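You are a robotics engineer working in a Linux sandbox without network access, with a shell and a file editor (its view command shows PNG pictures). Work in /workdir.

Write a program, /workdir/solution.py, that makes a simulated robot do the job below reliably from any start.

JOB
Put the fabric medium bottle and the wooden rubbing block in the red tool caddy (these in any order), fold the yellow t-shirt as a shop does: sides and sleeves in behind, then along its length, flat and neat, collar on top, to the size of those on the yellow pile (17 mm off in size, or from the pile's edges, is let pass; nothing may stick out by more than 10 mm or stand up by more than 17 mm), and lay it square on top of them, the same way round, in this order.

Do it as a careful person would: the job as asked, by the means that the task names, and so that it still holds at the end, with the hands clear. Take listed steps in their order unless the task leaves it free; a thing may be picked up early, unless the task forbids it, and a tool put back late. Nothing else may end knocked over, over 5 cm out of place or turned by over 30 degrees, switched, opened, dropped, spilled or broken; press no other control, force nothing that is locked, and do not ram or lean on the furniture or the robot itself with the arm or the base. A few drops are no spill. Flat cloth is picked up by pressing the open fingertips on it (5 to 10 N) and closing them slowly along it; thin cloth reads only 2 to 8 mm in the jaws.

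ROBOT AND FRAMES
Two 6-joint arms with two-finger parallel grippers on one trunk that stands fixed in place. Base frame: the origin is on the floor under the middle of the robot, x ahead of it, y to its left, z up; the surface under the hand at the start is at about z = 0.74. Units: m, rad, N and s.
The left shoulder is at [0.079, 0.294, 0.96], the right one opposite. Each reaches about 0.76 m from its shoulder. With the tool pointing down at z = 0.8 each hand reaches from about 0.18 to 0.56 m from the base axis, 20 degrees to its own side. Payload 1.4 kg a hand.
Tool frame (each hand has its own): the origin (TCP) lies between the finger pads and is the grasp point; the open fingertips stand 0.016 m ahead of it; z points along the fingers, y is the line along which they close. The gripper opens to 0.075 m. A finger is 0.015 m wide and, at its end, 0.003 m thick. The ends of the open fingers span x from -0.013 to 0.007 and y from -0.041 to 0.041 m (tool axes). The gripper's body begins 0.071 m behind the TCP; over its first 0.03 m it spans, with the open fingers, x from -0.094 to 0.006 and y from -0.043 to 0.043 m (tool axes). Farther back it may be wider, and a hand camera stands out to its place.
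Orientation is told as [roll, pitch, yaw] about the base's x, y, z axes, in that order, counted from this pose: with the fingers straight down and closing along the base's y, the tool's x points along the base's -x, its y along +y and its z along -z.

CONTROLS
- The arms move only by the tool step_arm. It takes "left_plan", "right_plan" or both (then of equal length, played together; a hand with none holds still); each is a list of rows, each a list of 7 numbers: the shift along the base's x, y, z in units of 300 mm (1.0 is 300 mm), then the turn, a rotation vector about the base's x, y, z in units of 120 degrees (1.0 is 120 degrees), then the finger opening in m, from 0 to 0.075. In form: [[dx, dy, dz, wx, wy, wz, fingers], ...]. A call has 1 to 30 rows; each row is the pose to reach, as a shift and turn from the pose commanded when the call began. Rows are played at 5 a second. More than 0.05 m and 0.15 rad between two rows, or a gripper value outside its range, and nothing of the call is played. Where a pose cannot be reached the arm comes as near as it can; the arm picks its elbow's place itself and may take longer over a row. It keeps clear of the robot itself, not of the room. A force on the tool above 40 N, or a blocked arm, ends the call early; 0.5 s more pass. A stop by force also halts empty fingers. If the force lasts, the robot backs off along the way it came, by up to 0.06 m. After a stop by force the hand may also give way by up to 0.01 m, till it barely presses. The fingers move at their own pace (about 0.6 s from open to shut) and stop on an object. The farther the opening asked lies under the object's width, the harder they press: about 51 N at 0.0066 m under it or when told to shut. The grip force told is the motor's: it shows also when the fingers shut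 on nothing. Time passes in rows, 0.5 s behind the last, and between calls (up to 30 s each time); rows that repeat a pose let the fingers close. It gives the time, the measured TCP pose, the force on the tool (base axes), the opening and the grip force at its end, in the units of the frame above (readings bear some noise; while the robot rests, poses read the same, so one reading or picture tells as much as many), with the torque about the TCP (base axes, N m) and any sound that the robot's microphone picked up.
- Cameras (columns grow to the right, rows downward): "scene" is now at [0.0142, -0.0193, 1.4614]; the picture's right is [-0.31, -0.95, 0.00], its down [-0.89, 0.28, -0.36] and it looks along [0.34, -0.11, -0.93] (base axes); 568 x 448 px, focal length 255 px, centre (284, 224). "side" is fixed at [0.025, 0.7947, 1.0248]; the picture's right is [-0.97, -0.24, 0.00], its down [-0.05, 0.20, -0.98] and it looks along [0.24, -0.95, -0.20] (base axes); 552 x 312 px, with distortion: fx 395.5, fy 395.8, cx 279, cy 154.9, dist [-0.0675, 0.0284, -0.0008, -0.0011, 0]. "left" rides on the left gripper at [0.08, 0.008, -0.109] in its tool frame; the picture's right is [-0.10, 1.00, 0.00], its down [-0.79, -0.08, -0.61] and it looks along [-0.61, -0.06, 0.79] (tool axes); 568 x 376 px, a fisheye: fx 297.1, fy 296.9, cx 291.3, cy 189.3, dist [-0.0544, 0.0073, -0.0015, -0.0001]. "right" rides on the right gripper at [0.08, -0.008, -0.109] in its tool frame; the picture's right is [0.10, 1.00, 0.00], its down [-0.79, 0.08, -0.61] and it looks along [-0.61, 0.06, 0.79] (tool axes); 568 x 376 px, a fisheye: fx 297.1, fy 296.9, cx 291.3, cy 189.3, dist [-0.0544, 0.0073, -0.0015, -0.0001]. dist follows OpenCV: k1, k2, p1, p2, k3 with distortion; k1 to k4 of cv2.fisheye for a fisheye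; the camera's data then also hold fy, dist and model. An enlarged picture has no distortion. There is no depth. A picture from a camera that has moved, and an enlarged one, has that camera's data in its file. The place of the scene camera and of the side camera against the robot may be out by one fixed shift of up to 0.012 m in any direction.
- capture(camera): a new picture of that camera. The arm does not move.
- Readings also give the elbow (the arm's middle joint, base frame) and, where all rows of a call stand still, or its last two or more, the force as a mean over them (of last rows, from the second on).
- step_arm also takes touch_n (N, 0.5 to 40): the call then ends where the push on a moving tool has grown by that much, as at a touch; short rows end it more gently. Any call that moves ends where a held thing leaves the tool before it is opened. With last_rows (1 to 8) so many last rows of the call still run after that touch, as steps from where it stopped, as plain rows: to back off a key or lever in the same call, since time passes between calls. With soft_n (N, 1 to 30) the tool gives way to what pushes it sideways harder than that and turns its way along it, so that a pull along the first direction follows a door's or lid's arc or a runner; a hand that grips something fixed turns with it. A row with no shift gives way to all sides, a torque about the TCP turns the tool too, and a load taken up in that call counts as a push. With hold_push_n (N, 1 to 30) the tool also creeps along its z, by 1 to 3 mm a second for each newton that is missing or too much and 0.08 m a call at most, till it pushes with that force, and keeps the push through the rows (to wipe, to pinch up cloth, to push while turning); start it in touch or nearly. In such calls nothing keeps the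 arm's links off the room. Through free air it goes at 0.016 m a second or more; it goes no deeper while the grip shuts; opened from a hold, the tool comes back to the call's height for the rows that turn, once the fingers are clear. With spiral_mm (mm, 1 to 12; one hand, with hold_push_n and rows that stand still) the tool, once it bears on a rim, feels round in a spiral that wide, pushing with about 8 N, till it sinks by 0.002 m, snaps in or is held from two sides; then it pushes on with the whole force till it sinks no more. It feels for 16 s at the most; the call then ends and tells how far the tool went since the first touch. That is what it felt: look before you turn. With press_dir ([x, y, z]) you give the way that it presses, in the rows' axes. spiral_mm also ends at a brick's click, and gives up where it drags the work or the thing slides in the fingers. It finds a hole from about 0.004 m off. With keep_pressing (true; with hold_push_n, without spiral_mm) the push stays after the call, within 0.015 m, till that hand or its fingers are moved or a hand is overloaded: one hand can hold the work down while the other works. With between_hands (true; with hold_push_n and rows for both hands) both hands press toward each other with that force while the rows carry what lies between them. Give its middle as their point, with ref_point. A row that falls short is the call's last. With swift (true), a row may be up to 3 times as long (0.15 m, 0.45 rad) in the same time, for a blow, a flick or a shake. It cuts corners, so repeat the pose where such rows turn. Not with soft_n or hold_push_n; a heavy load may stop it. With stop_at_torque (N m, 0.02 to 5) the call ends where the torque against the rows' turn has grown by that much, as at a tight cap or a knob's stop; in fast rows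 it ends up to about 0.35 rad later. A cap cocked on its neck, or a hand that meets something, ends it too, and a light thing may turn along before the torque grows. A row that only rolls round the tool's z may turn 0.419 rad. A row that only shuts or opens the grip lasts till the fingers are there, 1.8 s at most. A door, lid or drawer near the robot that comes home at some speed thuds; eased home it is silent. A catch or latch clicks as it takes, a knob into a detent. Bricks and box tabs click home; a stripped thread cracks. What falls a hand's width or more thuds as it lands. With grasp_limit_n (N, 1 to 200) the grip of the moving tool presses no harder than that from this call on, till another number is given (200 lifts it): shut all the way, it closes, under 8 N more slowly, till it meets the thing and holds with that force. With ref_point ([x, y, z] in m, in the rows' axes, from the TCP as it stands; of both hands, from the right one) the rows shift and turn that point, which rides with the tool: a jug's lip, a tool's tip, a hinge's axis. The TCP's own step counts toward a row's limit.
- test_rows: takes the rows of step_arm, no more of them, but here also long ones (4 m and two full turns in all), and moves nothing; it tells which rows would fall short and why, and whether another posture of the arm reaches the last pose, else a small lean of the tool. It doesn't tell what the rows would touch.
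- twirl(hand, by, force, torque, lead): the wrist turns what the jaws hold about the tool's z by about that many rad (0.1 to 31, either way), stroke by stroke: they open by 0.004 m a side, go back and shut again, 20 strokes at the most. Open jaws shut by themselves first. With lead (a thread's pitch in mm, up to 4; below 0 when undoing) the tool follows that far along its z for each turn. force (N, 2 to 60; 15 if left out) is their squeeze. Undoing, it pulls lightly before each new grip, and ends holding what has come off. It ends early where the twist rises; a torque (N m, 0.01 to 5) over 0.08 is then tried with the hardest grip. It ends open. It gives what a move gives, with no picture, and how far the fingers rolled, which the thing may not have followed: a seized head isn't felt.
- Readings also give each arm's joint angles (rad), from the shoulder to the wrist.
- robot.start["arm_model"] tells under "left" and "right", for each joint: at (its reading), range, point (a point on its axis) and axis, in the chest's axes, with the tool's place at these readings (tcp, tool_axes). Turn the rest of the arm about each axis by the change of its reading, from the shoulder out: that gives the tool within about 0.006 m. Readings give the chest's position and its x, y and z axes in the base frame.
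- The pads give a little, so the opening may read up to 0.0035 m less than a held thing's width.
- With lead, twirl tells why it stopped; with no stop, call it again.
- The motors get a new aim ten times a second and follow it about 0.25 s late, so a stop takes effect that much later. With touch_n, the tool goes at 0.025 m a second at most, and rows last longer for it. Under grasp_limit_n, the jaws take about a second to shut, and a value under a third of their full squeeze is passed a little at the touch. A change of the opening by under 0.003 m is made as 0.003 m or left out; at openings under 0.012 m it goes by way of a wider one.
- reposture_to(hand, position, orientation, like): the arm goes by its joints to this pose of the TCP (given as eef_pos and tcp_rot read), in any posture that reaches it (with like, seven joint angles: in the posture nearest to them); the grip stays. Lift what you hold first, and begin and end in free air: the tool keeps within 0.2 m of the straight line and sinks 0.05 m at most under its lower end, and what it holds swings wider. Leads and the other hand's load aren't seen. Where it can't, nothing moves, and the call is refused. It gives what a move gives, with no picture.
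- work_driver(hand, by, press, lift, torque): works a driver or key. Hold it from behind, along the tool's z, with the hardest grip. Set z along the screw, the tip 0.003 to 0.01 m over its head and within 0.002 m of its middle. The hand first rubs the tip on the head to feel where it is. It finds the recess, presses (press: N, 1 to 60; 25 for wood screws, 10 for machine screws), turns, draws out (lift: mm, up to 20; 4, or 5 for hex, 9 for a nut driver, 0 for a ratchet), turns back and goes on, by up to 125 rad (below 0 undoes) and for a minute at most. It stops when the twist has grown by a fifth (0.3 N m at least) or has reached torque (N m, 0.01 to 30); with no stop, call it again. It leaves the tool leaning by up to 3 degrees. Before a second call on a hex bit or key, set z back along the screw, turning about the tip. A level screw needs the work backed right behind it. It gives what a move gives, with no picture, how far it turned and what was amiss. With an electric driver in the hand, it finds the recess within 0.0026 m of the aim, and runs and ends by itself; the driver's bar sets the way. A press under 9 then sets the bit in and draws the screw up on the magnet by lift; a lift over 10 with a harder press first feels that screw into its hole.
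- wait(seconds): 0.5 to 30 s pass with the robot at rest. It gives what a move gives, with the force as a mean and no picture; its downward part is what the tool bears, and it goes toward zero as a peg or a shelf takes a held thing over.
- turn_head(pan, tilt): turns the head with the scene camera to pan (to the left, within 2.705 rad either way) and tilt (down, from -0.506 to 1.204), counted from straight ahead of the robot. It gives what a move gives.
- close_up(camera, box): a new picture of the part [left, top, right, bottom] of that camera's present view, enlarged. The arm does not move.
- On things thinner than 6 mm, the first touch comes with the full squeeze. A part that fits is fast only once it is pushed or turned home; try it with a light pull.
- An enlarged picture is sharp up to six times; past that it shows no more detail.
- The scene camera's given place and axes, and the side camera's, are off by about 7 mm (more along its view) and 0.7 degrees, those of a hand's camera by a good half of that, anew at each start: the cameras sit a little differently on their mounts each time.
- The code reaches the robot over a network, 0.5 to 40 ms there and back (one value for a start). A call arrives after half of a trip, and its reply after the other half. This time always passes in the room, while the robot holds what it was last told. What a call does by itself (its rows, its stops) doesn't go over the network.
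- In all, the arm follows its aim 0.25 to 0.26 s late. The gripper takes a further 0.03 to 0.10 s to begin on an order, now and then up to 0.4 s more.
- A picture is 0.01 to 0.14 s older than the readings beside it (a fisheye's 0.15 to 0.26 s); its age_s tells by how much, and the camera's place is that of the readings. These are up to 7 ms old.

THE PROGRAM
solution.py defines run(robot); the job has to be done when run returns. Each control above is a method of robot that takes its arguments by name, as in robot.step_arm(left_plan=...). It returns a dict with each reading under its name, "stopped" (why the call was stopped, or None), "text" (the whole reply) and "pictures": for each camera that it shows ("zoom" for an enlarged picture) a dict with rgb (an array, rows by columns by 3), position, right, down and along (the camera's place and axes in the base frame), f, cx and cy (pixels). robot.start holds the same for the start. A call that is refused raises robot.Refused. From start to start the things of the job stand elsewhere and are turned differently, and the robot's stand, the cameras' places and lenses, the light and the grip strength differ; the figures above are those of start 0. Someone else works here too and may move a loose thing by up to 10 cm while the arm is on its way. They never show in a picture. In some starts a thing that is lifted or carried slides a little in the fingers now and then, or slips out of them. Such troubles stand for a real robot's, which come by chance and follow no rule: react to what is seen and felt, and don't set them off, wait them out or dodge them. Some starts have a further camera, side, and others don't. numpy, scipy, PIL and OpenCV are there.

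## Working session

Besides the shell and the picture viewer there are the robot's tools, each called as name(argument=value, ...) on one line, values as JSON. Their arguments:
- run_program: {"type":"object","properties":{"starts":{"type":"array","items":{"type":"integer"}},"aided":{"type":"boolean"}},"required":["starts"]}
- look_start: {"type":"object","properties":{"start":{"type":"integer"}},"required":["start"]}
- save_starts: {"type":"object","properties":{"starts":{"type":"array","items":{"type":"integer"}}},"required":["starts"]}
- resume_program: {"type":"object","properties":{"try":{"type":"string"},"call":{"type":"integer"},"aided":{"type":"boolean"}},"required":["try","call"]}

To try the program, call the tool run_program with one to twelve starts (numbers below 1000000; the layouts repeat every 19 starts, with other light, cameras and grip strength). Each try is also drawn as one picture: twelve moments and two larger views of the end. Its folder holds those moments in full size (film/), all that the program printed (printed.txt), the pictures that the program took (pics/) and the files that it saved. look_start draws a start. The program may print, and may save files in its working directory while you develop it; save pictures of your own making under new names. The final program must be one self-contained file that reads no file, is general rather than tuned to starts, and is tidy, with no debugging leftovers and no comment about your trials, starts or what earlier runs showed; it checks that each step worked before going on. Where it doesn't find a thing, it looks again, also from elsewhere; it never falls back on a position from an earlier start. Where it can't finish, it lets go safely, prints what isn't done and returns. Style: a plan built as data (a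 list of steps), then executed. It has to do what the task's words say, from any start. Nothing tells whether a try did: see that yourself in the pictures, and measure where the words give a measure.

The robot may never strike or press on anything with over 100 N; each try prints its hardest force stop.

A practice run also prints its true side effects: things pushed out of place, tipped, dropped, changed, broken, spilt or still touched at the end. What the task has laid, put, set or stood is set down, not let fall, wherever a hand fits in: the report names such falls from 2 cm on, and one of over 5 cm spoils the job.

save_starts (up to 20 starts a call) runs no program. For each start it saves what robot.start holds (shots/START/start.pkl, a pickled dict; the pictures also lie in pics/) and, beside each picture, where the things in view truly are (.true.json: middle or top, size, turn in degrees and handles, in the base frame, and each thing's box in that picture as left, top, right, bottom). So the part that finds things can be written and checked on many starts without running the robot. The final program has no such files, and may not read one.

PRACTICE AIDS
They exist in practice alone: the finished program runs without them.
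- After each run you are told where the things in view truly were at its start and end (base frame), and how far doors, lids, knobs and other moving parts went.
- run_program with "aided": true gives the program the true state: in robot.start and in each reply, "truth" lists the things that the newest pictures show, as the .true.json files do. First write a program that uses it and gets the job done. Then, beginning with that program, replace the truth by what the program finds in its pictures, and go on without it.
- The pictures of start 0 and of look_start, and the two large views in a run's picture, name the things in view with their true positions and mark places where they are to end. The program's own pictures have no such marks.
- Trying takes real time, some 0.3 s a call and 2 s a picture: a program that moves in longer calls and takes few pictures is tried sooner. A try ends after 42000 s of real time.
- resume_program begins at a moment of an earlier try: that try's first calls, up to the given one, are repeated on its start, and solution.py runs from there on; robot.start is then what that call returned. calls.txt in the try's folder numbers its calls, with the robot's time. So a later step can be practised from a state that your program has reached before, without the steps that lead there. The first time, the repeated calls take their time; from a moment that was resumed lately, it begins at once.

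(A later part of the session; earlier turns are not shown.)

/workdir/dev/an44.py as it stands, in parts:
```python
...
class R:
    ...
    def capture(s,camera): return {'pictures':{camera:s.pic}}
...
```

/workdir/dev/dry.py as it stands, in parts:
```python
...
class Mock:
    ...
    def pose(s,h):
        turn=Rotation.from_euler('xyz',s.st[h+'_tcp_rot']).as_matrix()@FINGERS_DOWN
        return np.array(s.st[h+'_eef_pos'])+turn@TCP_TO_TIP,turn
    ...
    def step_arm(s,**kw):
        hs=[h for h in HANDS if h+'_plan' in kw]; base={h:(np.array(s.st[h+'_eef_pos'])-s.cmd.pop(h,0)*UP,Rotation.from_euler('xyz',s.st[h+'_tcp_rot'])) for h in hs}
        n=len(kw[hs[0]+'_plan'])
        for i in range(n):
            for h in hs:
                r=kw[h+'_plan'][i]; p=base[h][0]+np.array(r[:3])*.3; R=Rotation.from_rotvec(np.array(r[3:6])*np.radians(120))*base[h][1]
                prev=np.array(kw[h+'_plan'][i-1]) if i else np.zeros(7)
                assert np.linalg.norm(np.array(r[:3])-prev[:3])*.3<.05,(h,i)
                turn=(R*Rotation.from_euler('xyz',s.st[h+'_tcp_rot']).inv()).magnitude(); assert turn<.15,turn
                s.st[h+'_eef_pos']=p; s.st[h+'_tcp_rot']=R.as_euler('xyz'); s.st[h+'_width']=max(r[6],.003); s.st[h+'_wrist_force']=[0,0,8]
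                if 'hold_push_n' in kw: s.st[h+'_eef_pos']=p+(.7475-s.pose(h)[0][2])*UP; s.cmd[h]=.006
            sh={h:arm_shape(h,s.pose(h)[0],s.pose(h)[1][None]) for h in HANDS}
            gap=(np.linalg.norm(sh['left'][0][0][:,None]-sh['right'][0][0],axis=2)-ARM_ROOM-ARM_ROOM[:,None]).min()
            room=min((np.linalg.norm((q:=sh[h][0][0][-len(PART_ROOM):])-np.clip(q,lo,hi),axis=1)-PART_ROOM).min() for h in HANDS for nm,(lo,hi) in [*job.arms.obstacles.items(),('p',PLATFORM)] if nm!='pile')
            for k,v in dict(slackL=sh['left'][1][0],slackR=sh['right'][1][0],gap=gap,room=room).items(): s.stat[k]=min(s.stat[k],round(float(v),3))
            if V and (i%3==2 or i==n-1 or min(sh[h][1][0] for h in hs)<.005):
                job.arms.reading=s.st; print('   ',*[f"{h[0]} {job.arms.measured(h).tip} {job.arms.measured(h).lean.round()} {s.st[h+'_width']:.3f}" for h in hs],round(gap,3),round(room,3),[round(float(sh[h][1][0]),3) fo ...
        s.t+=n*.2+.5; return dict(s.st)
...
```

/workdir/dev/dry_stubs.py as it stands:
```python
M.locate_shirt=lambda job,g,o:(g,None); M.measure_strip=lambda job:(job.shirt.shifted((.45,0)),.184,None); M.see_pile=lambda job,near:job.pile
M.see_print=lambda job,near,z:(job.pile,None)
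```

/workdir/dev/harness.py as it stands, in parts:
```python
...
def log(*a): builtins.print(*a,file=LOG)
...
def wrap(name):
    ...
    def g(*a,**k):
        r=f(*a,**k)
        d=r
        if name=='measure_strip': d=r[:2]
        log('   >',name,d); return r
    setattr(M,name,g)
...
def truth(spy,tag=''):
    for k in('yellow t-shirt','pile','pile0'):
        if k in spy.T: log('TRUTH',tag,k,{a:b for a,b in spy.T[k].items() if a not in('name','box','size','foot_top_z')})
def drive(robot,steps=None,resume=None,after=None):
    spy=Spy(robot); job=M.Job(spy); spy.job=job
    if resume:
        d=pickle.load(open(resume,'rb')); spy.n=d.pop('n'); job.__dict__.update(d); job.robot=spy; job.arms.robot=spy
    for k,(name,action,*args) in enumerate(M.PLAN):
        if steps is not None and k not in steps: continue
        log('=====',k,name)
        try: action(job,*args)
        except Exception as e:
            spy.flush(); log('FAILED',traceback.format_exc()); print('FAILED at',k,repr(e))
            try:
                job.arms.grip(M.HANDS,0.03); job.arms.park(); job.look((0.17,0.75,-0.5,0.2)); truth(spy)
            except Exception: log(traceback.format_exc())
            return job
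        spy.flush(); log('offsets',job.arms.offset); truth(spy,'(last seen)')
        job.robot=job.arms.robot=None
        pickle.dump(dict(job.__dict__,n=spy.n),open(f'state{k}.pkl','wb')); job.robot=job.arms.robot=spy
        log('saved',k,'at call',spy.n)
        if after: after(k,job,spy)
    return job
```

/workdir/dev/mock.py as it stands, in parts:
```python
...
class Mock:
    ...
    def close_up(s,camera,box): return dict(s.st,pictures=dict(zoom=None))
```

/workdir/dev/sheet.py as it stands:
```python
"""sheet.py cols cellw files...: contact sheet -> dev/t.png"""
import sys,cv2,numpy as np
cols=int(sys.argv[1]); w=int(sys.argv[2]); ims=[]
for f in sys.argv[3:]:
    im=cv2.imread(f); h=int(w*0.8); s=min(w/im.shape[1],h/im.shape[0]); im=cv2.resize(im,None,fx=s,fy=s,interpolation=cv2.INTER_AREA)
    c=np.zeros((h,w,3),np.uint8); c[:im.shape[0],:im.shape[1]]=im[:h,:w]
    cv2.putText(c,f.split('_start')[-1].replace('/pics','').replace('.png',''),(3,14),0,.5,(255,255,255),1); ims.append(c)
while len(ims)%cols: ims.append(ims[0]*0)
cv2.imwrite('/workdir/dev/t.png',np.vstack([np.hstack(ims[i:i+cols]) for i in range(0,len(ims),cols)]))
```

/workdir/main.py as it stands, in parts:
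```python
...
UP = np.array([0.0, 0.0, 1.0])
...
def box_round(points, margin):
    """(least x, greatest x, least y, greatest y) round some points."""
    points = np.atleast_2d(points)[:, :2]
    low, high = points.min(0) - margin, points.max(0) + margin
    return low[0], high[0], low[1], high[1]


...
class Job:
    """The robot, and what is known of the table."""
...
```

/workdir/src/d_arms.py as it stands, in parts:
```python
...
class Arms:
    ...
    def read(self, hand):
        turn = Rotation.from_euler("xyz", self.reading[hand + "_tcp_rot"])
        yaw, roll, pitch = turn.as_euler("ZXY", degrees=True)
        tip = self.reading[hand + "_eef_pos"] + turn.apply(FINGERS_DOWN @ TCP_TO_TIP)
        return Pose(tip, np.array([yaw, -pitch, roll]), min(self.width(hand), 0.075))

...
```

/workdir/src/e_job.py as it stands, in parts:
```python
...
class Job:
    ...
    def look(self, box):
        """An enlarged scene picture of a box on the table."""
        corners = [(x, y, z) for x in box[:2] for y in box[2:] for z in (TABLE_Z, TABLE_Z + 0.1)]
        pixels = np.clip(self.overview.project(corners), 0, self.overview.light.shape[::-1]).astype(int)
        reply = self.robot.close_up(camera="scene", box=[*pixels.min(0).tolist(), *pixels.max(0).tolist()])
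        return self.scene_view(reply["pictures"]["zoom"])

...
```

```bash
cd /workdir; python3 - <<'EOF'
def sub(path,old,new):
    s=open(path).read(); assert s.count(old)==1,(path,old,s.count(old)); open(path,'w').write(s.replace(old,new))
sub('dev/harness.py',"log('offsets',job.arms.offset)","log('errors',{h:np.r_[e[:3]*1000,np.degrees(e[3:])].round(1) for h,e in job.arms.errors.items()})")
sub('dev/harness.py',"        log('   >',name,d); return r","        if name=='register': d=((r.motion*[1000,1000,1000,57,57,57]).round(1),r.matched)\n        log('   >',name,d); return r")
sub('dev/dry.py',"yc-.555","yc-.542")
sub('dev/dry.py',"p+(.7475-s.pose(h)[0][2])*UP","p+(min(s.pose(h)[0][2],.7475 if s.pose(h)[0][2]<.77 else job.pile_top+.003)-s.pose(h)[0][2])*UP")
sub('dev/dry.py',"s.st[h+'_wrist_force']=[0,0,8]","s.st[h+'_wrist_force']=[0,0,12]")
EOF
time python3 dev/dry.py -q
```

```text
== 0 (0.193, -0.14, 0.338, -0.506, 10)
  take_hem        t=14 cpu=0.8 {'slackL': 0.094, 'slackR': 0.095, 'gap': 0.162, 'room': -0.028, 'turn': 0} [ 0.221 -0.048  0.72 ] [ 0.42 -0.42  1.28] [  0. -24.  -7.] [-15.  80.   0.]
  take_shoulder   t=13 cpu=0.2 {'slackL': 0.094, 'slackR': 0.023, 'gap': -0.007, 'room': 0.0, 'turn': 0} [ 0.221 -0.048  0.72 ] [ 0.585 -0.048  0.706] [  0. -24.  -7.] [ 0. 27.  0.]
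  TROUBLE draw the pile within reach of both hands the pile does not come within reach of both hands
== 1 (0.243, -0.19, 0.424, -0.567, -5)
  take_hem        t=14 cpu=0.2 {'slackL': 0.045, 'slackR': 0.095, 'gap': 0.139, 'room': -0.018, 'turn': 0} [ 0.257 -0.092  0.72 ] [ 0.42 -0.42  1.28] [  0. -14. -16.] [-15.  80.   0.]
  TROUBLE draw the pile within reach of both hands the pile does not come within reach of both hands
== 2 (0.293, -0.29, 0.425, -0.682, 3)
  TROUBLE draw the pile within reach of both hands the pile does not come within reach of both hands
== 3 (0.193, -0.19, 0.321, -0.572, 14)
  take_hem        t=14 cpu=1.0 {'slackL': 0.052, 'slackR': 0.095, 'gap': 0.118, 'room': -0.028, 'turn': 0} [ 0.221 -0.098  0.72 ] [ 0.42 -0.42  1.28] [ 12. -24.  -7.] [-15.  80.   0.]
  TROUBLE draw the pile within reach of both hands the pile does not come within reach of both hands
== 4 (0.343, -0.14, 0.444, -0.469, -2)
  take_shoulder   t=13 cpu=0.3 {'slackL': 0.15, 'slackR': 0.025, 'gap': -0.01, 'room': -0.025, 'turn': 0} [0.239 0.013 0.72 ] [0.603 0.013 0.706] [  0. -18. -10.] [ 0. 41. -0.]
  TROUBLE draw the pile within reach of both hands the pile does not come within reach of both hands
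== 5 (0.193, -0.19, 0.379, -0.571, -4)
  take_hem        t=14 cpu=1.0 {'slackL': 0.052, 'slackR': 0.095, 'gap': 0.118, 'room': -0.028, 'turn': 0} [ 0.221 -0.098  0.72 ] [ 0.42 -0.42  1.28] [ 12. -24.  -7.] [-15.  80.   0.]
  TROUBLE draw the pile within reach of both hands the pile does not come within reach of both hands
== 6 (0.243, -0.14, 0.395, -0.537, -5)
  take_hem        t=14 cpu=0.3 {'slackL': 0.085, 'slackR': 0.095, 'gap': 0.181, 'room': -0.018, 'turn': 0} [ 0.239 -0.033  0.72 ] [ 0.42 -0.42  1.28] [  6. -20. -16.] [-15.  80.   0.]
  take_shoulder   t=13 cpu=0.2 {'slackL': 0.143, 'slackR': 0.024, 'gap': 0.021, 'room': -0.005, 'turn': 0} [ 0.239 -0.033  0.72 ] [ 0.603 -0.033  0.706] [  6. -20. -16.] [ 0. 33.  0.]
  fold_sides      t=17 cpu=2.0 {'slackL': 0.0, 'slackR': 0.022, 'gap': 0.005, 'room': 0.012, 'turn': 0}
  TROUBLE draw the pile within reach of both hands the pile does not come within reach of both hands
== 7 (0.293, -0.19, 0.44, -0.583, -4)
  TROUBLE draw the pile within reach of both hands the pile does not come within reach of both hands
== 8 (0.293, -0.24, 0.416, -0.618, 8)
  TROUBLE draw the pile within reach of both hands the pile does not come within reach of both hands
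== 9 (0.343, -0.19, 0.498, -0.587, 1)
  take_shoulder   t=13 cpu=0.2 {'slackL': 0.14, 'slackR': 0.022, 'gap': 0.02, 'room': -0.005, 'turn': 0} [ 0.239 -0.037  0.72 ] [ 0.603 -0.037  0.706] [  6. -20. -16.] [ 0. 33.  0.]
  TROUBLE draw the pile within reach of both hands the pile does not come within reach of both hands
== 10 (0.243, -0.19, 0.368, -0.542, -5)
  take_hem        t=14 cpu=0.2 {'slackL': 0.045, 'slackR': 0.095, 'gap': 0.139, 'room': -0.018, 'turn': 0} [ 0.257 -0.092  0.72 ] [ 0.42 -0.42  1.28] [  0. -14. -16.] [-15.  80.   0.]
  TROUBLE draw the pile within reach of both hands the pile does not come within reach of both hands
== 11 (0.243, -0.24, 0.406, -0.611, 10)
  take_hem        t=14 cpu=0.3 {'slackL': 0.023, 'slackR': 0.095, 'gap': 0.104, 'room': -0.022, 'turn': 0} [ 0.271 -0.148  0.72 ] [ 0.42 -0.42  1.28] [  0.  -8. -16.] [-15.  80.   0.]
  TROUBLE draw the pile within reach of both hands the pile does not come within reach of both hands
== 12 (0.193, -0.24, 0.345, -0.611, 5)
  take_hem        t=15 cpu=0.8 {'slackL': 0.025, 'slackR': 0.095, 'gap': 0.075, 'room': -0.028, 'turn': 0} [ 0.221 -0.148  0.72 ] [ 0.42 -0.42  1.28] [  6. -24.  -7.] [-15.  80.   0.]
  TROUBLE draw the pile within reach of both hands the pile does not come within reach of both hands
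== 13 (0.343, -0.14, 0.501, -0.533, 5)
  take_shoulder   t=13 cpu=0.2 {'slackL': 0.15, 'slackR': 0.025, 'gap': -0.01, 'room': -0.025, 'turn': 0} [0.239 0.013 0.72 ] [0.603 0.013 0.706] [  0. -18. -10.] [ 0. 41. -0.]
  TROUBLE draw the pile within reach of both hands the pile does not come within reach of both hands
== 14 (0.293, -0.29, 0.483, -0.669, -10)
  TROUBLE draw the pile within reach of both hands the pile does not come within reach of both hands
== 15 (0.243, -0.24, 0.394, -0.614, -16)
  take_hem        t=14 cpu=0.2 {'slackL': 0.023, 'slackR': 0.095, 'gap': 0.104, 'room': -0.022, 'turn': 0} [ 0.271 -0.148  0.72 ] [ 0.42 -0.42  1.28] [  0.  -8. -16.] [-15.  80.   0.]
  TROUBLE draw the pile within reach of both hands the pile does not come within reach of both hands
== 16 (0.293, -0.14, 0.391, -0.537, -1)
  take_shoulder   t=13 cpu=0.2 {'slackL': 0.135, 'slackR': 0.023, 'gap': -0.004, 'room': -0.015, 'turn': 0} [ 0.239 -0.01   0.72 ] [ 0.603 -0.01   0.706] [  0. -18. -10.] [ 0. 37.  0.]
  TROUBLE draw the pile within reach of both hands the pile does not come within reach of both hands
== 17 (0.193, -0.24, 0.324, -0.644, 5)
  take_hem        t=15 cpu=0.9 {'slackL': 0.025, 'slackR': 0.095, 'gap': 0.075, 'room': -0.028, 'turn': 0} [ 0.221 -0.148  0.72 ] [ 0.42 -0.42  1.28] [  6. -24.  -7.] [-15.  80.   0.]
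  TROUBLE draw the pile within reach of both hands the pile does not come within reach of both hands
== 18 (0.193, -0.09, 0.404, -0.485, -1)
  take_hem        t=14 cpu=0.7 {'slackL': 0.129, 'slackR': 0.095, 'gap': 0.203, 'room': -0.028, 'turn': 0} [0.221 0.002 0.72 ] [ 0.42 -0.42  1.28] [  0. -24.  -7.] [-15.  80.   0.]
  take_shoulder   t=14 cpu=0.2 {'slackL': 0.129, 'slackR': 0.024, 'gap': -0.021, 'room': -0.01, 'turn': 0} [0.221 0.002 0.72 ] [0.585 0.002 0.706] [  0. -24.  -7.] [ 0. 35. -0.]
  fold_sides      t=17 cpu=2.1 {'slackL': 0.022, 'slackR': 0.022, 'gap': -0.006, 'room': -0.004, 'turn': 0}
  TROUBLE draw the pile within reach of both hands the pile does not come within reach of both hands
== 98 (0.343, -0.24, 0.51, -0.64, 8)
  TROUBLE draw the pile within reach of both hands the pile does not come within reach of both hands
== 99 (0.293, -0.29, 0.49, -0.69, -12)
  TROUBLE draw the pile within reach of both hands the pile does not come within reach of both hands
real	1m26.748s
user	1m26.636s
sys	0m0.300s
```

```bash
cd /workdir; python3 - <<'EOF'
def sub(path,old,new):
    s=open(path).read(); assert s.count(old)==1,(path,old,s.count(old)); open(path,'w').write(s.replace(old,new))
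sub('dev/dry.py',"min(s.pose(h)[0][2],.7475 if s.pose(h)[0][2]<.77 else job.pile_top+.003)","(job.pile_top+.003 if action.__name__ in('fetch_pile','return_pile') else .7475)")
EOF
time python3 dev/dry.py -q
```

```text
== 0 (0.193, -0.14, 0.338, -0.506, 10)Traceback (most recent call last):
  File "/workdir/dev/dry.py", line 52, in <module>
    try: action(job,*a)
         ~~~~~~^^^^^^^^
  File "/workdir/main.py", line 1207, in fold_onto_pile
    job.sight(hand, np.vstack([outline, pile.place(PILE_FROM[side])]))
                    ~~~~~~~~~^^^^^^^^^^^^^^^^^^^^^^^^^^^^^^^^^^^^^^^^
    return _nx.concatenate(arrs, 0, dtype=dtype, casting=casting)
           ~~~~~~~~~~~~~~~^^^^^^^^^^^^^^^^^^^^^^^^^^^^^^^^^^^^^^^
ValueError: all the input array dimensions except for the concatenation axis must match exactly, but along dimension 1, the array at index 0 has size 1 and the array at index 1 has size 5

real	0m3.558s
user	0m3.609s
sys	0m0.128s
```

```bash
cd /workdir; sed -i 's/,.184,None)/,.184,np.zeros((0,5)))/' dev/dry_stubs.py; time python3 dev/dry.py -q
```

```text
== 0 (0.193, -0.14, 0.338, -0.506, 10)
== 1 (0.243, -0.19, 0.424, -0.567, -5)
== 2 (0.293, -0.29, 0.425, -0.682, 3)
== 3 (0.193, -0.19, 0.321, -0.572, 14)
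== 4 (0.343, -0.14, 0.444, -0.469, -2)
== 5 (0.193, -0.19, 0.379, -0.571, -4)
== 6 (0.243, -0.14, 0.395, -0.537, -5)
== 7 (0.293, -0.19, 0.44, -0.583, -4)
== 8 (0.293, -0.24, 0.416, -0.618, 8)
== 9 (0.343, -0.19, 0.498, -0.587, 1)
== 10 (0.243, -0.19, 0.368, -0.542, -5)
== 11 (0.243, -0.24, 0.406, -0.611, 10)
== 12 (0.193, -0.24, 0.345, -0.611, 5)
== 13 (0.343, -0.14, 0.501, -0.533, 5)
  return_pile     t=14 cpu=0.4 {'slackL': 0.166, 'slackR': 0.011, 'gap': 0.376, 'room': 0.049, 'turn': 0} [ 0.501 -0.533] 5
== 14 (0.293, -0.29, 0.483, -0.669, -10)
== 15 (0.243, -0.24, 0.394, -0.614, -16)
== 16 (0.293, -0.14, 0.391, -0.537, -1)
== 17 (0.193, -0.24, 0.324, -0.644, 5)
== 18 (0.193, -0.09, 0.404, -0.485, -1)
== 98 (0.343, -0.24, 0.51, -0.64, 8)
== 99 (0.293, -0.29, 0.49, -0.69, -12)
real	2m28.259s
user	2m24.974s
sys	0m0.666s
```

```bash
cd /workdir; cat > dev/sol027.py <<'EOF'
import sys; sys.path.insert(0,'/workdir/dev')
from harness import *
def hook(job,tag):
    spy=job.robot; log('HOOK',tag)
    if tag!='pinched' and 'side' in spy.start['pictures']: spy.close_up(camera='side',box=[120,0,400,200])
    job.look((0.15,0.7,-0.5,0.1))
    if tag in('pinched','laid'):
        for h in M.HANDS: spy.capture(camera=h)
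    spy.wait(seconds=.5); truth(spy,tag)
M.Job.hook=hook
def after(k,job,spy):
    if k in(7,8):
        job.look(M.box_round(job.pile.origin,.17))
        if k==7 and 'side' in spy.start['pictures']: spy.close_up(camera='side',box=[170,100,350,200])
        spy.wait(seconds=.5); truth(spy,'after%d'%k)
def run(robot): drive(robot,after=after)
EOF
cp dev/sol027.py solution.py
```

```text
(no output)
```

run_program(starts=[1,2,4,10,13,18], aided=true)

```text
start 1: the program ran to its end; ended at 230 s after 200 calls; force stops 0; side effects: tee pile was pushed out of place; picture: runs/027_start1/film.png
truly, at the start (base frame, m): fabric medium bottle middle [0.267, 0.031, 0.79], turned -107.0 degrees; tool caddy top [0.398, 0.195, 0.744], turned -90.0 degrees; wooden rubbing block middle [0.437, 0.059, 0.757], turned -46.0 degrees; yellow t-shirt middle [0.474, -0.19, 0.742], its own corners (two of the hem, then the upper outer ends) [[0.243, -0.023, 0.742], [0.243, -0.356, 0.742], [0.589, -0.442, 0.743], [0.589, 0.062, 0.743]], the middle of its top edge [0.677, -0.19, 0.742], 100% lying open; red tool caddy middle [0.398, 0.195, 0.76], turned -90.0 degrees
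truly, at the end (base frame, m): fabric medium bottle middle [0.356, 0.209, 0.794], turned -78.0 degrees; tool caddy top [0.398, 0.195, 0.744], turned -90.0 degrees; wooden rubbing block middle [0.443, 0.193, 0.761], turned -78.0 degrees; yellow t-shirt middle [0.398, -0.539, 0.79], its own corners (two of the hem, then the upper outer ends) [[0.457, -0.487, 0.789], [0.45, -0.627, 0.767], [0.468, -0.547, 0.783], [0.472, -0.551, 0.786]], the middle of its top edge [0.527, -0.55, 0.783], 34% lying open; red tool caddy middle [0.398, 0.195, 0.76], turned -90.0 degrees

start 2: the program ran to its end; ended at 244 s after 210 calls; force stops 0; side effects: tee pile was pushed out of place; picture: runs/027_start2/film.png
truly, at the start (base frame, m): fabric medium bottle middle [0.3, -0.044, 0.79], turned -109.0 degrees; tool caddy top [0.448, 0.095, 0.744], turned -90.0 degrees; wooden rubbing block middle [0.458, -0.025, 0.757], turned -112.0 degrees; yellow t-shirt middle [0.524, -0.29, 0.742], its own corners (two of the hem, then the upper outer ends) [[0.293, -0.123, 0.742], [0.293, -0.456, 0.742], [0.639, -0.542, 0.743], [0.639, -0.038, 0.743]], the middle of its top edge [0.727, -0.29, 0.742], 100% lying open; red tool caddy middle [0.448, 0.095, 0.76], turned -90.0 degrees
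truly, at the end (base frame, m): fabric medium bottle middle [0.421, 0.11, 0.794], turned -80.0 degrees; tool caddy top [0.448, 0.095, 0.744], turned -90.0 degrees; wooden rubbing block middle [0.499, 0.106, 0.761], turned -78.0 degrees; yellow t-shirt middle [0.376, -0.404, 0.775], its own corners (two of the hem, then the upper outer ends) [[0.441, -0.258, 0.791], [0.414, -0.417, 0.742], [0.468, -0.428, 0.749], [0.432, -0.434, 0.776]], the middle of its top edge [0.477, -0.401, 0.755], 29% lying open; title plaque middle [0.568, 0.575, 0.767], turned -90.0 degrees
FAILED at 8 Trouble('the pile is not in view')

start 4: the program ran to its end; ended at 217 s after 196 calls; force stops 0; side effects: tee pile was pushed out of place; picture: runs/027_start4/film.png
truly, at the start (base frame, m): fabric medium bottle middle [0.442, 0.109, 0.79], turned -67.0 degrees; tool caddy top [0.498, 0.245, 0.744], turned -90.0 degrees; wooden rubbing block middle [0.563, 0.14, 0.757], turned -83.0 degrees; yellow t-shirt middle [0.574, -0.14, 0.742], its own corners (two of the hem, then the upper outer ends) [[0.343, 0.027, 0.742], [0.343, -0.306, 0.742], [0.689, -0.392, 0.743], [0.689, 0.113, 0.743]], the middle of its top edge [0.777, -0.14, 0.742], 100% lying open; red tool caddy middle [0.498, 0.245, 0.76], turned -90.0 degrees
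truly, at the end (base frame, m): fabric medium bottle middle [0.452, 0.258, 0.794], turned -54.0 degrees; tool caddy top [0.498, 0.245, 0.744], turned -90.0 degrees; wooden rubbing block middle [0.543, 0.25, 0.761], turned -75.0 degrees; yellow t-shirt middle [0.416, -0.46, 0.788], its own corners (two of the hem, then the upper outer ends) [[0.455, -0.412, 0.795], [0.483, -0.525, 0.77], [0.485, -0.444, 0.783], [0.507, -0.463, 0.785]], the middle of its top edge [0.539, -0.486, 0.765], 32% lying open; red tool caddy middle [0.498, 0.245, 0.76], turned -90.0 degrees

start 10: the program ran to its end; ended at 259 s after 232 calls; force stops 0; side effects: none; picture: runs/027_start10/film.png
truly, at the start (base frame, m): fabric medium bottle middle [0.328, 0.014, 0.79], turned -85.0 degrees; tool caddy top [0.398, 0.195, 0.744], turned -90.0 degrees; wooden rubbing block middle [0.43, 0.013, 0.757], turned -71.0 degrees; yellow t-shirt middle [0.474, -0.19, 0.742], its own corners (two of the hem, then the upper outer ends) [[0.243, -0.023, 0.742], [0.243, -0.356, 0.742], [0.589, -0.442, 0.743], [0.589, 0.062, 0.743]], the middle of its top edge [0.677, -0.19, 0.742], 100% lying open; red tool caddy middle [0.398, 0.195, 0.76], turned -90.0 degrees; folded yellow t-shirt middle [0.368, -0.542, 0.771], turned -95.0 degrees; folded yellow t-shirt middle [0.378, -0.544, 0.75], turned -98.0 degrees
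truly, at the end (base frame, m): fabric medium bottle middle [0.347, 0.208, 0.794], turned -63.0 degrees; tool caddy top [0.398, 0.195, 0.744], turned -90.0 degrees; wooden rubbing block middle [0.448, 0.199, 0.761], turned -77.0 degrees; yellow t-shirt middle [0.405, -0.664, 0.771], its own corners (two of the hem, then the upper outer ends) [[0.488, -0.629, 0.782], [0.448, -0.643, 0.755], [0.452, -0.664, 0.755], [0.479, -0.675, 0.761]], the middle of its top edge [0.513, -0.66, 0.742], 17% lying open; red tool caddy middle [0.398, 0.195, 0.76], turned -90.0 degrees

start 13: the program ran to its end; ended at 214 s after 187 calls; force stops 0; side effects: tee pile was pushed out of place; picture: runs/027_start13/film.png
truly, at the start (base frame, m): fabric medium bottle middle [0.375, 0.123, 0.79], turned -67.0 degrees; tool caddy top [0.498, 0.245, 0.744], turned -90.0 degrees; wooden rubbing block middle [0.545, 0.115, 0.757], turned -69.0 degrees; yellow t-shirt middle [0.574, -0.14, 0.742], its own corners (two of the hem, then the upper outer ends) [[0.343, 0.027, 0.742], [0.343, -0.306, 0.742], [0.689, -0.392, 0.743], [0.689, 0.112, 0.743]], the middle of its top edge [0.777, -0.14, 0.742], 100% lying open; red tool caddy middle [0.498, 0.245, 0.76], turned -90.0 degrees
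truly, at the end (base frame, m): fabric medium bottle middle [0.459, 0.266, 0.794], turned -56.0 degrees; tool caddy top [0.498, 0.246, 0.744], turned -90.0 degrees; wooden rubbing block middle [0.526, 0.258, 0.761], turned -77.0 degrees; yellow t-shirt middle [0.465, -0.508, 0.793], its own corners (two of the hem, then the upper outer ends) [[0.51, -0.453, 0.791], [0.547, -0.561, 0.793], [0.511, -0.507, 0.788], [0.52, -0.513, 0.782]], the middle of its top edge [0.592, -0.505, 0.782], 32% lying open; red tool caddy middle [0.498, 0.246, 0.76], turned -90.0 degrees

start 18: the program ran to its end; ended at 255 s after 230 calls; force stops 0; side effects: tee pile was pushed out of place; picture: runs/027_start18/film.png
truly, at the start (base frame, m): fabric medium bottle middle [0.271, 0.187, 0.79], turned -87.0 degrees; tool caddy top [0.348, 0.295, 0.744], turned -90.0 degrees; wooden rubbing block middle [0.315, 0.126, 0.757], turned -94.0 degrees; yellow t-shirt middle [0.424, -0.09, 0.742], its own corners (two of the hem, then the upper outer ends) [[0.193, 0.077, 0.742], [0.193, -0.256, 0.742], [0.539, -0.342, 0.743], [0.539, 0.162, 0.743]], the middle of its top edge [0.627, -0.09, 0.742], 100% lying open; red tool caddy middle [0.348, 0.295, 0.76], turned -90.0 degrees
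truly, at the end (base frame, m): fabric medium bottle middle [0.295, 0.308, 0.794], turned -26.0 degrees; tool caddy top [0.348, 0.295, 0.744], turned -90.0 degrees; wooden rubbing block middle [0.376, 0.304, 0.761], turned -76.0 degrees; yellow t-shirt middle [0.409, -0.513, 0.772], its own corners (two of the hem, then the upper outer ends) [[0.502, -0.494, 0.779], [0.427, -0.538, 0.757], [0.462, -0.511, 0.745], [0.464, -0.529, 0.764]], the middle of its top edge [0.516, -0.51, 0.744], 18% lying open; red tool caddy middle [0.348, 0.295, 0.76], turned -90.0 degrees
FAILED at 8 Trouble('the pile is not back in its place')
```

```bash
cd /workdir; for s in 1 2 4 10 13 18; do echo "#### $s"; grep "^misses\|^held\|TRUTH after\|measure_strip\|see_pile\|^FAILED\|^=====" runs/027_start$s/log.txt | sed -e 's/array//g' -e 's/np.float64//g' -e 's/  */ /g' | awk '/^===== 5/{k=1} k' | cut -c1-330; done
```

```text
#### 1
===== 5 fold the sides and sleeves in behind
===== 6 draw the pile within reach of both hands
 > measure_strip (Frame(origin=([ 0.6757, -0.1201]), angle=(-6.058366354829744)), (0.19161582043297623))
 > see_pile Frame(origin=([ 0.421 , -0.5683]), angle=(-5.828640381098414))
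 > see_pile Frame(origin=([ 0.3687, -0.3159]), angle=(-3.0876947035888045))
===== 7 fold the shirt along its length and lay it on the pile
 > measure_strip (Frame(origin=([ 0.675, -0.12 ]), angle=(-6.022323102915591)), (0.1915493561002529))
misses {'left': ([ 0.0014, -0.004 , 0. ]), 'right': ([0.004 , 0.0017, 0. ])}
misses {'left': ([ 0.0003, -0.0013, 0. ]), 'right': ([ 0.0017, -0.0007, 0. ])}
held {'left': ([-0.2352, 0.0477]), 'right': ([-0.2341, -0.0492])} {'left': ([-0. , -0.0016, -0.0003, 0.004 , 0.0117, 0.0096]), 'right': ([-0.0023, -0.0005, -0.0012, -0.0026, 0.0127, -0.0056])}
TRUTH after7 yellow t-shirt {'centre': [0.348, -0.302, 0.791], 'corners': [[0.244, -0.211, 0.794], [0.248, -0.397, 0.797], [0.475, -0.39, 0.804], [0.471, -0.221, 0.767]], 'top_z': 0.815, 'own_corners': [[0.404, -0.253, 0.787], [0.403, -0.394, 0.791], [0.422, -0.308, 0.783], [0.426, -0.306, 0.789]], 'lies_open': 0.35, 'neck': [0.
TRUTH after7 pile {'centre': [0.373, -0.315, 0.771], 'yaw': -93.0, 'tilt': 0}
TRUTH after7 pile0 {'centre': [0.383, -0.316, 0.75], 'yaw': -96.0, 'tilt': 0}
===== 8 slide the pile back to its place
TRUTH after8 yellow t-shirt {'centre': [0.398, -0.539, 0.79], 'corners': [[0.288, -0.619, 0.791], [0.52, -0.637, 0.787], [0.508, -0.429, 0.785], [0.301, -0.442, 0.809]], 'top_z': 0.818, 'own_corners': [[0.457, -0.487, 0.789], [0.45, -0.627, 0.767], [0.468, -0.547, 0.783], [0.472, -0.551, 0.786]], 'lies_open': 0.34, 'neck': [0.52
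TRUTH after8 pile {'centre': [0.416, -0.514, 0.771], 'yaw': -94.0, 'tilt': 0}
TRUTH after8 pile0 {'centre': [0.426, -0.515, 0.75], 'yaw': -97.0, 'tilt': 0}
#### 2
===== 5 fold the sides and sleeves in behind
===== 6 draw the pile within reach of both hands
 > measure_strip (Frame(origin=([ 0.6881, -0.1187]), angle=(-6.031119695675576)), (0.1783745775412844))
 > see_pile Frame(origin=([ 0.4298, -0.6855]), angle=(2.155385325592077))
 > see_pile Frame(origin=([ 0.3723, -0.297 ]), angle=(-5.447050014804866))
===== 7 fold the shirt along its length and lay it on the pile
 > measure_strip (Frame(origin=([ 0.6879, -0.1185]), angle=(-5.954114643690382)), (0.1781325334135889))
misses {'left': ([-0.0028, 0.0001, 0. ]), 'right': ([0.0041, 0.0017, 0. ])}
misses {'left': ([ 0.0002, -0.0006, 0. ]), 'right': ([-0.0002, -0.0008, 0. ])}
held {'left': ([-0.2368, 0.0471]), 'right': ([-0.2365, -0.0504])} {'left': ([ 0.0088, 0.0007, 0.0044, -0.0044, -0.0166, 0.0067]), 'right': ([ 0.001 , -0.0015, -0.0009, -0.0032, 0.0039, -0.0083])}
TRUTH after7 yellow t-shirt {'centre': [0.353, -0.295, 0.79], 'corners': [[0.237, -0.36, 0.804], [0.437, -0.429, 0.759], [0.461, -0.181, 0.77], [0.262, -0.184, 0.787]], 'top_z': 0.817, 'own_corners': [[0.42, -0.192, 0.769], [0.399, -0.407, 0.76], [0.457, -0.354, 0.79], [0.417, -0.294, 0.783]], 'lies_open': 0.36, 'neck': [0.479, 
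TRUTH after7 pile {'centre': [0.367, -0.294, 0.771], 'yaw': -95.0, 'tilt': 0}
TRUTH after7 pile0 {'centre': [0.378, -0.297, 0.75], 'yaw': -98.0, 'tilt': 0}
===== 8 slide the pile back to its place
FAILED Traceback (most recent call last):
#### 4
===== 5 fold the sides and sleeves in behind
===== 6 draw the pile within reach of both hands
 > measure_strip (Frame(origin=([ 0.7032, -0.1122]), angle=(-5.955502891059753)), (0.16841960016239063))
 > see_pile Frame(origin=([ 0.4437, -0.4746]), angle=(-2.130752250903259))
 > see_pile Frame(origin=([ 0.3835, -0.2924]), angle=(-4.085146406397864))
===== 7 fold the shirt along its length and lay it on the pile
 > measure_strip (Frame(origin=([ 0.7029, -0.1122]), angle=(-5.943858372097061)), (0.1683355533473417))
misses {'left': ([ 0.0005, -0.0072, 0. ]), 'right': ([0.0039, 0.0005, 0. ])}
misses {'left': ([ 0.0011, -0.0012, 0. ]), 'right': ([ 0.0005, -0.0016, 0. ])}
held {'left': ([-0.2356, 0.0474]), 'right': ([-0.2344, -0.0505])} {'left': ([ 0.0003, -0.0013, -0.0016, -0.0005, 0.0054, 0.0043]), 'right': ([-0.0028, 0.0008, 0.0009, 0.0006, 0.0059, 0.0003])}
TRUTH after7 yellow t-shirt {'centre': [0.359, -0.28, 0.794], 'corners': [[0.255, -0.352, 0.813], [0.461, -0.404, 0.79], [0.478, -0.191, 0.779], [0.256, -0.191, 0.785]], 'top_z': 0.818, 'own_corners': [[0.401, -0.235, 0.797], [0.423, -0.348, 0.794], [0.427, -0.27, 0.784], [0.445, -0.29, 0.791]], 'lies_open': 0.33, 'neck': [0.486
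TRUTH after7 pile {'centre': [0.384, -0.286, 0.771], 'yaw': -95.0, 'tilt': 0}
TRUTH after7 pile0 {'centre': [0.394, -0.288, 0.75], 'yaw': -97.0, 'tilt': 0}
===== 8 slide the pile back to its place
TRUTH after8 yellow t-shirt {'centre': [0.416, -0.46, 0.788], 'corners': [[0.308, -0.538, 0.794], [0.528, -0.563, 0.747], [0.529, -0.364, 0.788], [0.313, -0.368, 0.796]], 'top_z': 0.815, 'own_corners': [[0.455, -0.412, 0.795], [0.483, -0.525, 0.77], [0.485, -0.444, 0.783], [0.507, -0.463, 0.785]], 'lies_open': 0.32, 'neck': [0.5
TRUTH after8 pile {'centre': [0.425, -0.419, 0.771], 'yaw': -91.0, 'tilt': 0}
TRUTH after8 pile0 {'centre': [0.435, -0.417, 0.75], 'yaw': -94.0, 'tilt': 0}
#### 10
===== 5 fold the sides and sleeves in behind
===== 6 draw the pile within reach of both hands
 > measure_strip (Frame(origin=([ 0.6811, -0.1099]), angle=(-4.932556955881619)), (0.18381940603615293))
 > see_pile Frame(origin=([ 0.3687, -0.5452]), angle=(-5.67735800549214))
 > see_pile Frame(origin=([ 0.3644, -0.3022]), angle=(-2.5186492859275122))
===== 7 fold the shirt along its length and lay it on the pile
 > measure_strip (Frame(origin=([ 0.6809, -0.1098]), angle=(-4.905869869931799)), (0.18370121081075158))
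misses {'left': ([-0.0004, -0.0068, 0. ]), 'right': ([ 0.0037, -0.0004, 0. ])}
misses {'left': ([-0.0008, 0.0001, 0. ]), 'right': ([-0.0007, 0.0003, 0. ])}
held {'left': ([-0.2376, 0.0489]), 'right': ([-0.2355, -0.0493])} {'left': ([-0.0003, -0.001 , 0.0022, -0.0069, 0.0143, 0.0039]), 'right': ([ 0. , -0.0019, -0.0021, -0.0079, 0.0104, -0.014 ])}
TRUTH after7 yellow t-shirt {'centre': [0.345, -0.287, 0.794], 'corners': [[0.239, -0.21, 0.804], [0.237, -0.381, 0.789], [0.474, -0.376, 0.795], [0.456, -0.191, 0.774]], 'top_z': 0.816, 'own_corners': [[0.408, -0.222, 0.797], [0.414, -0.35, 0.787], [0.401, -0.3, 0.786], [0.422, -0.28, 0.796]], 'lies_open': 0.32, 'neck': [0.474,
TRUTH after7 pile {'centre': [0.364, -0.3, 0.771], 'yaw': -93.0, 'tilt': 0}
TRUTH after7 pile0 {'centre': [0.374, -0.301, 0.75], 'yaw': -95.0, 'tilt': 0}
===== 8 slide the pile back to its place
TRUTH after8 yellow t-shirt {'centre': [0.405, -0.664, 0.771], 'corners': [[0.277, -0.671, 0.746], [0.293, -0.71, 0.779], [0.526, -0.671, 0.746], [0.523, -0.602, 0.78]], 'top_z': 0.821, 'own_corners': [[0.488, -0.629, 0.782], [0.448, -0.643, 0.755], [0.452, -0.664, 0.755], [0.479, -0.675, 0.761]], 'lies_open': 0.17, 'neck': [0.5
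TRUTH after8 pile {'centre': [0.387, -0.548, 0.771], 'yaw': -78.0, 'tilt': 0}
TRUTH after8 pile0 {'centre': [0.383, -0.501, 0.75], 'yaw': -84.0, 'tilt': 0}
#### 13
===== 5 fold the sides and sleeves in behind
===== 6 draw the pile within reach of both hands
 > measure_strip (Frame(origin=([ 0.6937, -0.1146]), angle=(-6.414245437516319)), (0.17620699004708915))
 > see_pile Frame(origin=([ 0.4968, -0.5344]), angle=(4.39503609425155))
 > see_pile Frame(origin=([ 0.3898, -0.2981]), angle=(-4.052408389290374))
===== 7 fold the shirt along its length and lay it on the pile
 > measure_strip (Frame(origin=([ 0.6949, -0.1149]), angle=(-6.433227664997364)), (0.1761421652360868))
misses {'left': ([ 0.0019, -0.0066, 0. ]), 'right': ([0.0019, 0.0004, 0. ])}
held {'left': ([-0.2346, 0.0425]), 'right': ([-0.2351, -0.0493])} {'left': ([-0. , -0. , 0.0013, 0.0031, 0.0114, 0.01 ]), 'right': ([ 0.0011, -0.0006, -0.0004, -0.0043, 0.0057, -0.0097])}
TRUTH after7 yellow t-shirt {'centre': [0.364, -0.281, 0.794], 'corners': [[0.257, -0.202, 0.791], [0.266, -0.371, 0.798], [0.487, -0.369, 0.786], [0.477, -0.187, 0.768]], 'top_z': 0.82, 'own_corners': [[0.417, -0.234, 0.793], [0.438, -0.345, 0.794], [0.412, -0.289, 0.788], [0.422, -0.294, 0.783]], 'lies_open': 0.31, 'neck': [0.
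TRUTH after7 pile {'centre': [0.392, -0.299, 0.771], 'yaw': -94.0, 'tilt': 0}
TRUTH after7 pile0 {'centre': [0.403, -0.3, 0.75], 'yaw': -96.0, 'tilt': 0}
===== 8 slide the pile back to its place
TRUTH after8 yellow t-shirt {'centre': [0.465, -0.508, 0.793], 'corners': [[0.356, -0.433, 0.801], [0.378, -0.609, 0.788], [0.604, -0.574, 0.779], [0.556, -0.39, 0.783]], 'top_z': 0.819, 'own_corners': [[0.51, -0.453, 0.791], [0.547, -0.561, 0.793], [0.511, -0.507, 0.788], [0.52, -0.513, 0.782]], 'lies_open': 0.32, 'neck': [0.59
TRUTH after8 pile {'centre': [0.474, -0.483, 0.771], 'yaw': -86.0, 'tilt': 0}
TRUTH after8 pile0 {'centre': [0.486, -0.476, 0.75], 'yaw': -88.0, 'tilt': 0}
#### 18
===== 5 fold the sides and sleeves in behind
===== 6 draw the pile within reach of both hands
 > measure_strip (Frame(origin=([ 0.6772, -0.1226]), angle=(-6.243242578995233)), (0.19742950457087283))
 > see_pile Frame(origin=([ 0.4046, -0.4873]), angle=(-1.7734725033028553))
 > see_pile Frame(origin=([ 0.3648, -0.3223]), angle=(-3.5705253756480158))
===== 7 fold the shirt along its length and lay it on the pile
 > measure_strip (Frame(origin=([ 0.6762, -0.1223]), angle=(-6.233663454615309)), (0.19740341729401018))
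misses {'left': ([ 0.0004, -0.0057, 0. ]), 'right': ([0.0034, 0.0008, 0. ])}
misses {'left': ([-0.0009, 0.0003, 0. ]), 'right': ([ 0.0002, -0.0011, 0. ])}
held {'left': ([-0.2374, 0.0491]), 'right': ([-0.2363, -0.0513])} {'left': ([-0.0008, 0.0014, -0.0003, 0.0121, 0.0068, 0.0076]), 'right': ([-0.0013, -0.0045, -0.0021, -0.007 , 0.0132, -0.0073])}
TRUTH after7 yellow t-shirt {'centre': [0.339, -0.32, 0.792], 'corners': [[0.244, -0.217, 0.796], [0.233, -0.402, 0.798], [0.439, -0.441, 0.793], [0.457, -0.214, 0.775]], 'top_z': 0.817, 'own_corners': [[0.411, -0.249, 0.791], [0.39, -0.403, 0.794], [0.422, -0.372, 0.783], [0.408, -0.329, 0.787]], 'lies_open': 0.36, 'neck': [0.4
TRUTH after7 pile {'centre': [0.365, -0.321, 0.771], 'yaw': -94.0, 'tilt': 0}
TRUTH after7 pile0 {'centre': [0.375, -0.322, 0.75], 'yaw': -96.0, 'tilt': 0}
===== 8 slide the pile back to its place
FAILED Traceback (most recent call last):
```

```bash
cd /workdir; for s in 1 2 4 10 13 18; do ls runs/027_start$s/pics/*.png | tail -22 | xargs -n1 basename | tr '\n' ' '; echo; done
```

```text
152_left.png 153_right.png 161_left.png 162_right.png 171_left.png 172_right.png 175_zoom.png 176_left.png 177_right.png 181_zoom.png 182_zoom.png 187_zoom.png 188_zoom.png 193_zoom.png 194_zoom.png 195_left.png 196_right.png 207_zoom.png 208_zoom.png 210_zoom.png 228_zoom.png 229_zoom.png 
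175_right.png 178_zoom.png 179_left.png 180_right.png 184_zoom.png 185_zoom.png 190_zoom.png 191_zoom.png 196_zoom.png 197_zoom.png 198_left.png 199_right.png 210_zoom.png 211_zoom.png 213_zoom.png 230_zoom.png 231_zoom.png 232_zoom.png 233_zoom.png 234_zoom.png 235_zoom.png 242_zoom.png 
147_left.png 148_right.png 156_left.png 157_right.png 165_left.png 166_right.png 169_zoom.png 170_left.png 171_right.png 175_zoom.png 176_zoom.png 181_zoom.png 182_zoom.png 187_zoom.png 188_zoom.png 189_left.png 190_right.png 201_zoom.png 202_zoom.png 204_zoom.png 222_zoom.png 223_zoom.png 
169_left.png 170_right.png 173_zoom.png 174_left.png 175_right.png 179_zoom.png 180_zoom.png 185_zoom.png 186_zoom.png 191_zoom.png 192_zoom.png 193_left.png 194_right.png 205_zoom.png 206_zoom.png 208_zoom.png 226_zoom.png 227_zoom.png 228_zoom.png 246_zoom.png 263_zoom.png 264_zoom.png 
143_left.png 144_right.png 147_left.png 149_right.png 156_left.png 157_right.png 160_zoom.png 161_left.png 162_right.png 166_zoom.png 167_zoom.png 172_zoom.png 173_zoom.png 178_zoom.png 179_zoom.png 180_left.png 181_right.png 192_zoom.png 193_zoom.png 196_zoom.png 213_zoom.png 214_zoom.png 
166_zoom.png 167_left.png 168_right.png 172_zoom.png 173_zoom.png 178_zoom.png 179_zoom.png 184_zoom.png 185_zoom.png 186_left.png 187_right.png 198_zoom.png 199_zoom.png 202_zoom.png 219_zoom.png 235_zoom.png 236_zoom.png 237_zoom.png 253_zoom.png 254_zoom.png 255_zoom.png 261_zoom.png 
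```

```bash
cd /workdir; r() { s=$1; shift; for n in "$@"; do echo runs/027_start$s/pics/${n}_zoom.png; done; }; python3 dev/sheet.py 4 400 $(r 1 181 187 207 208; r 2 184 190 210 211; r 4 175 181 201 202); cp dev/t.png dev/t1.png;  python3 dev/sheet.py 4 400 $(r 10 179 185 205 206; r 13 166 172 192 193; r 18 172 178 198 199)
```

```text
(no output)
```

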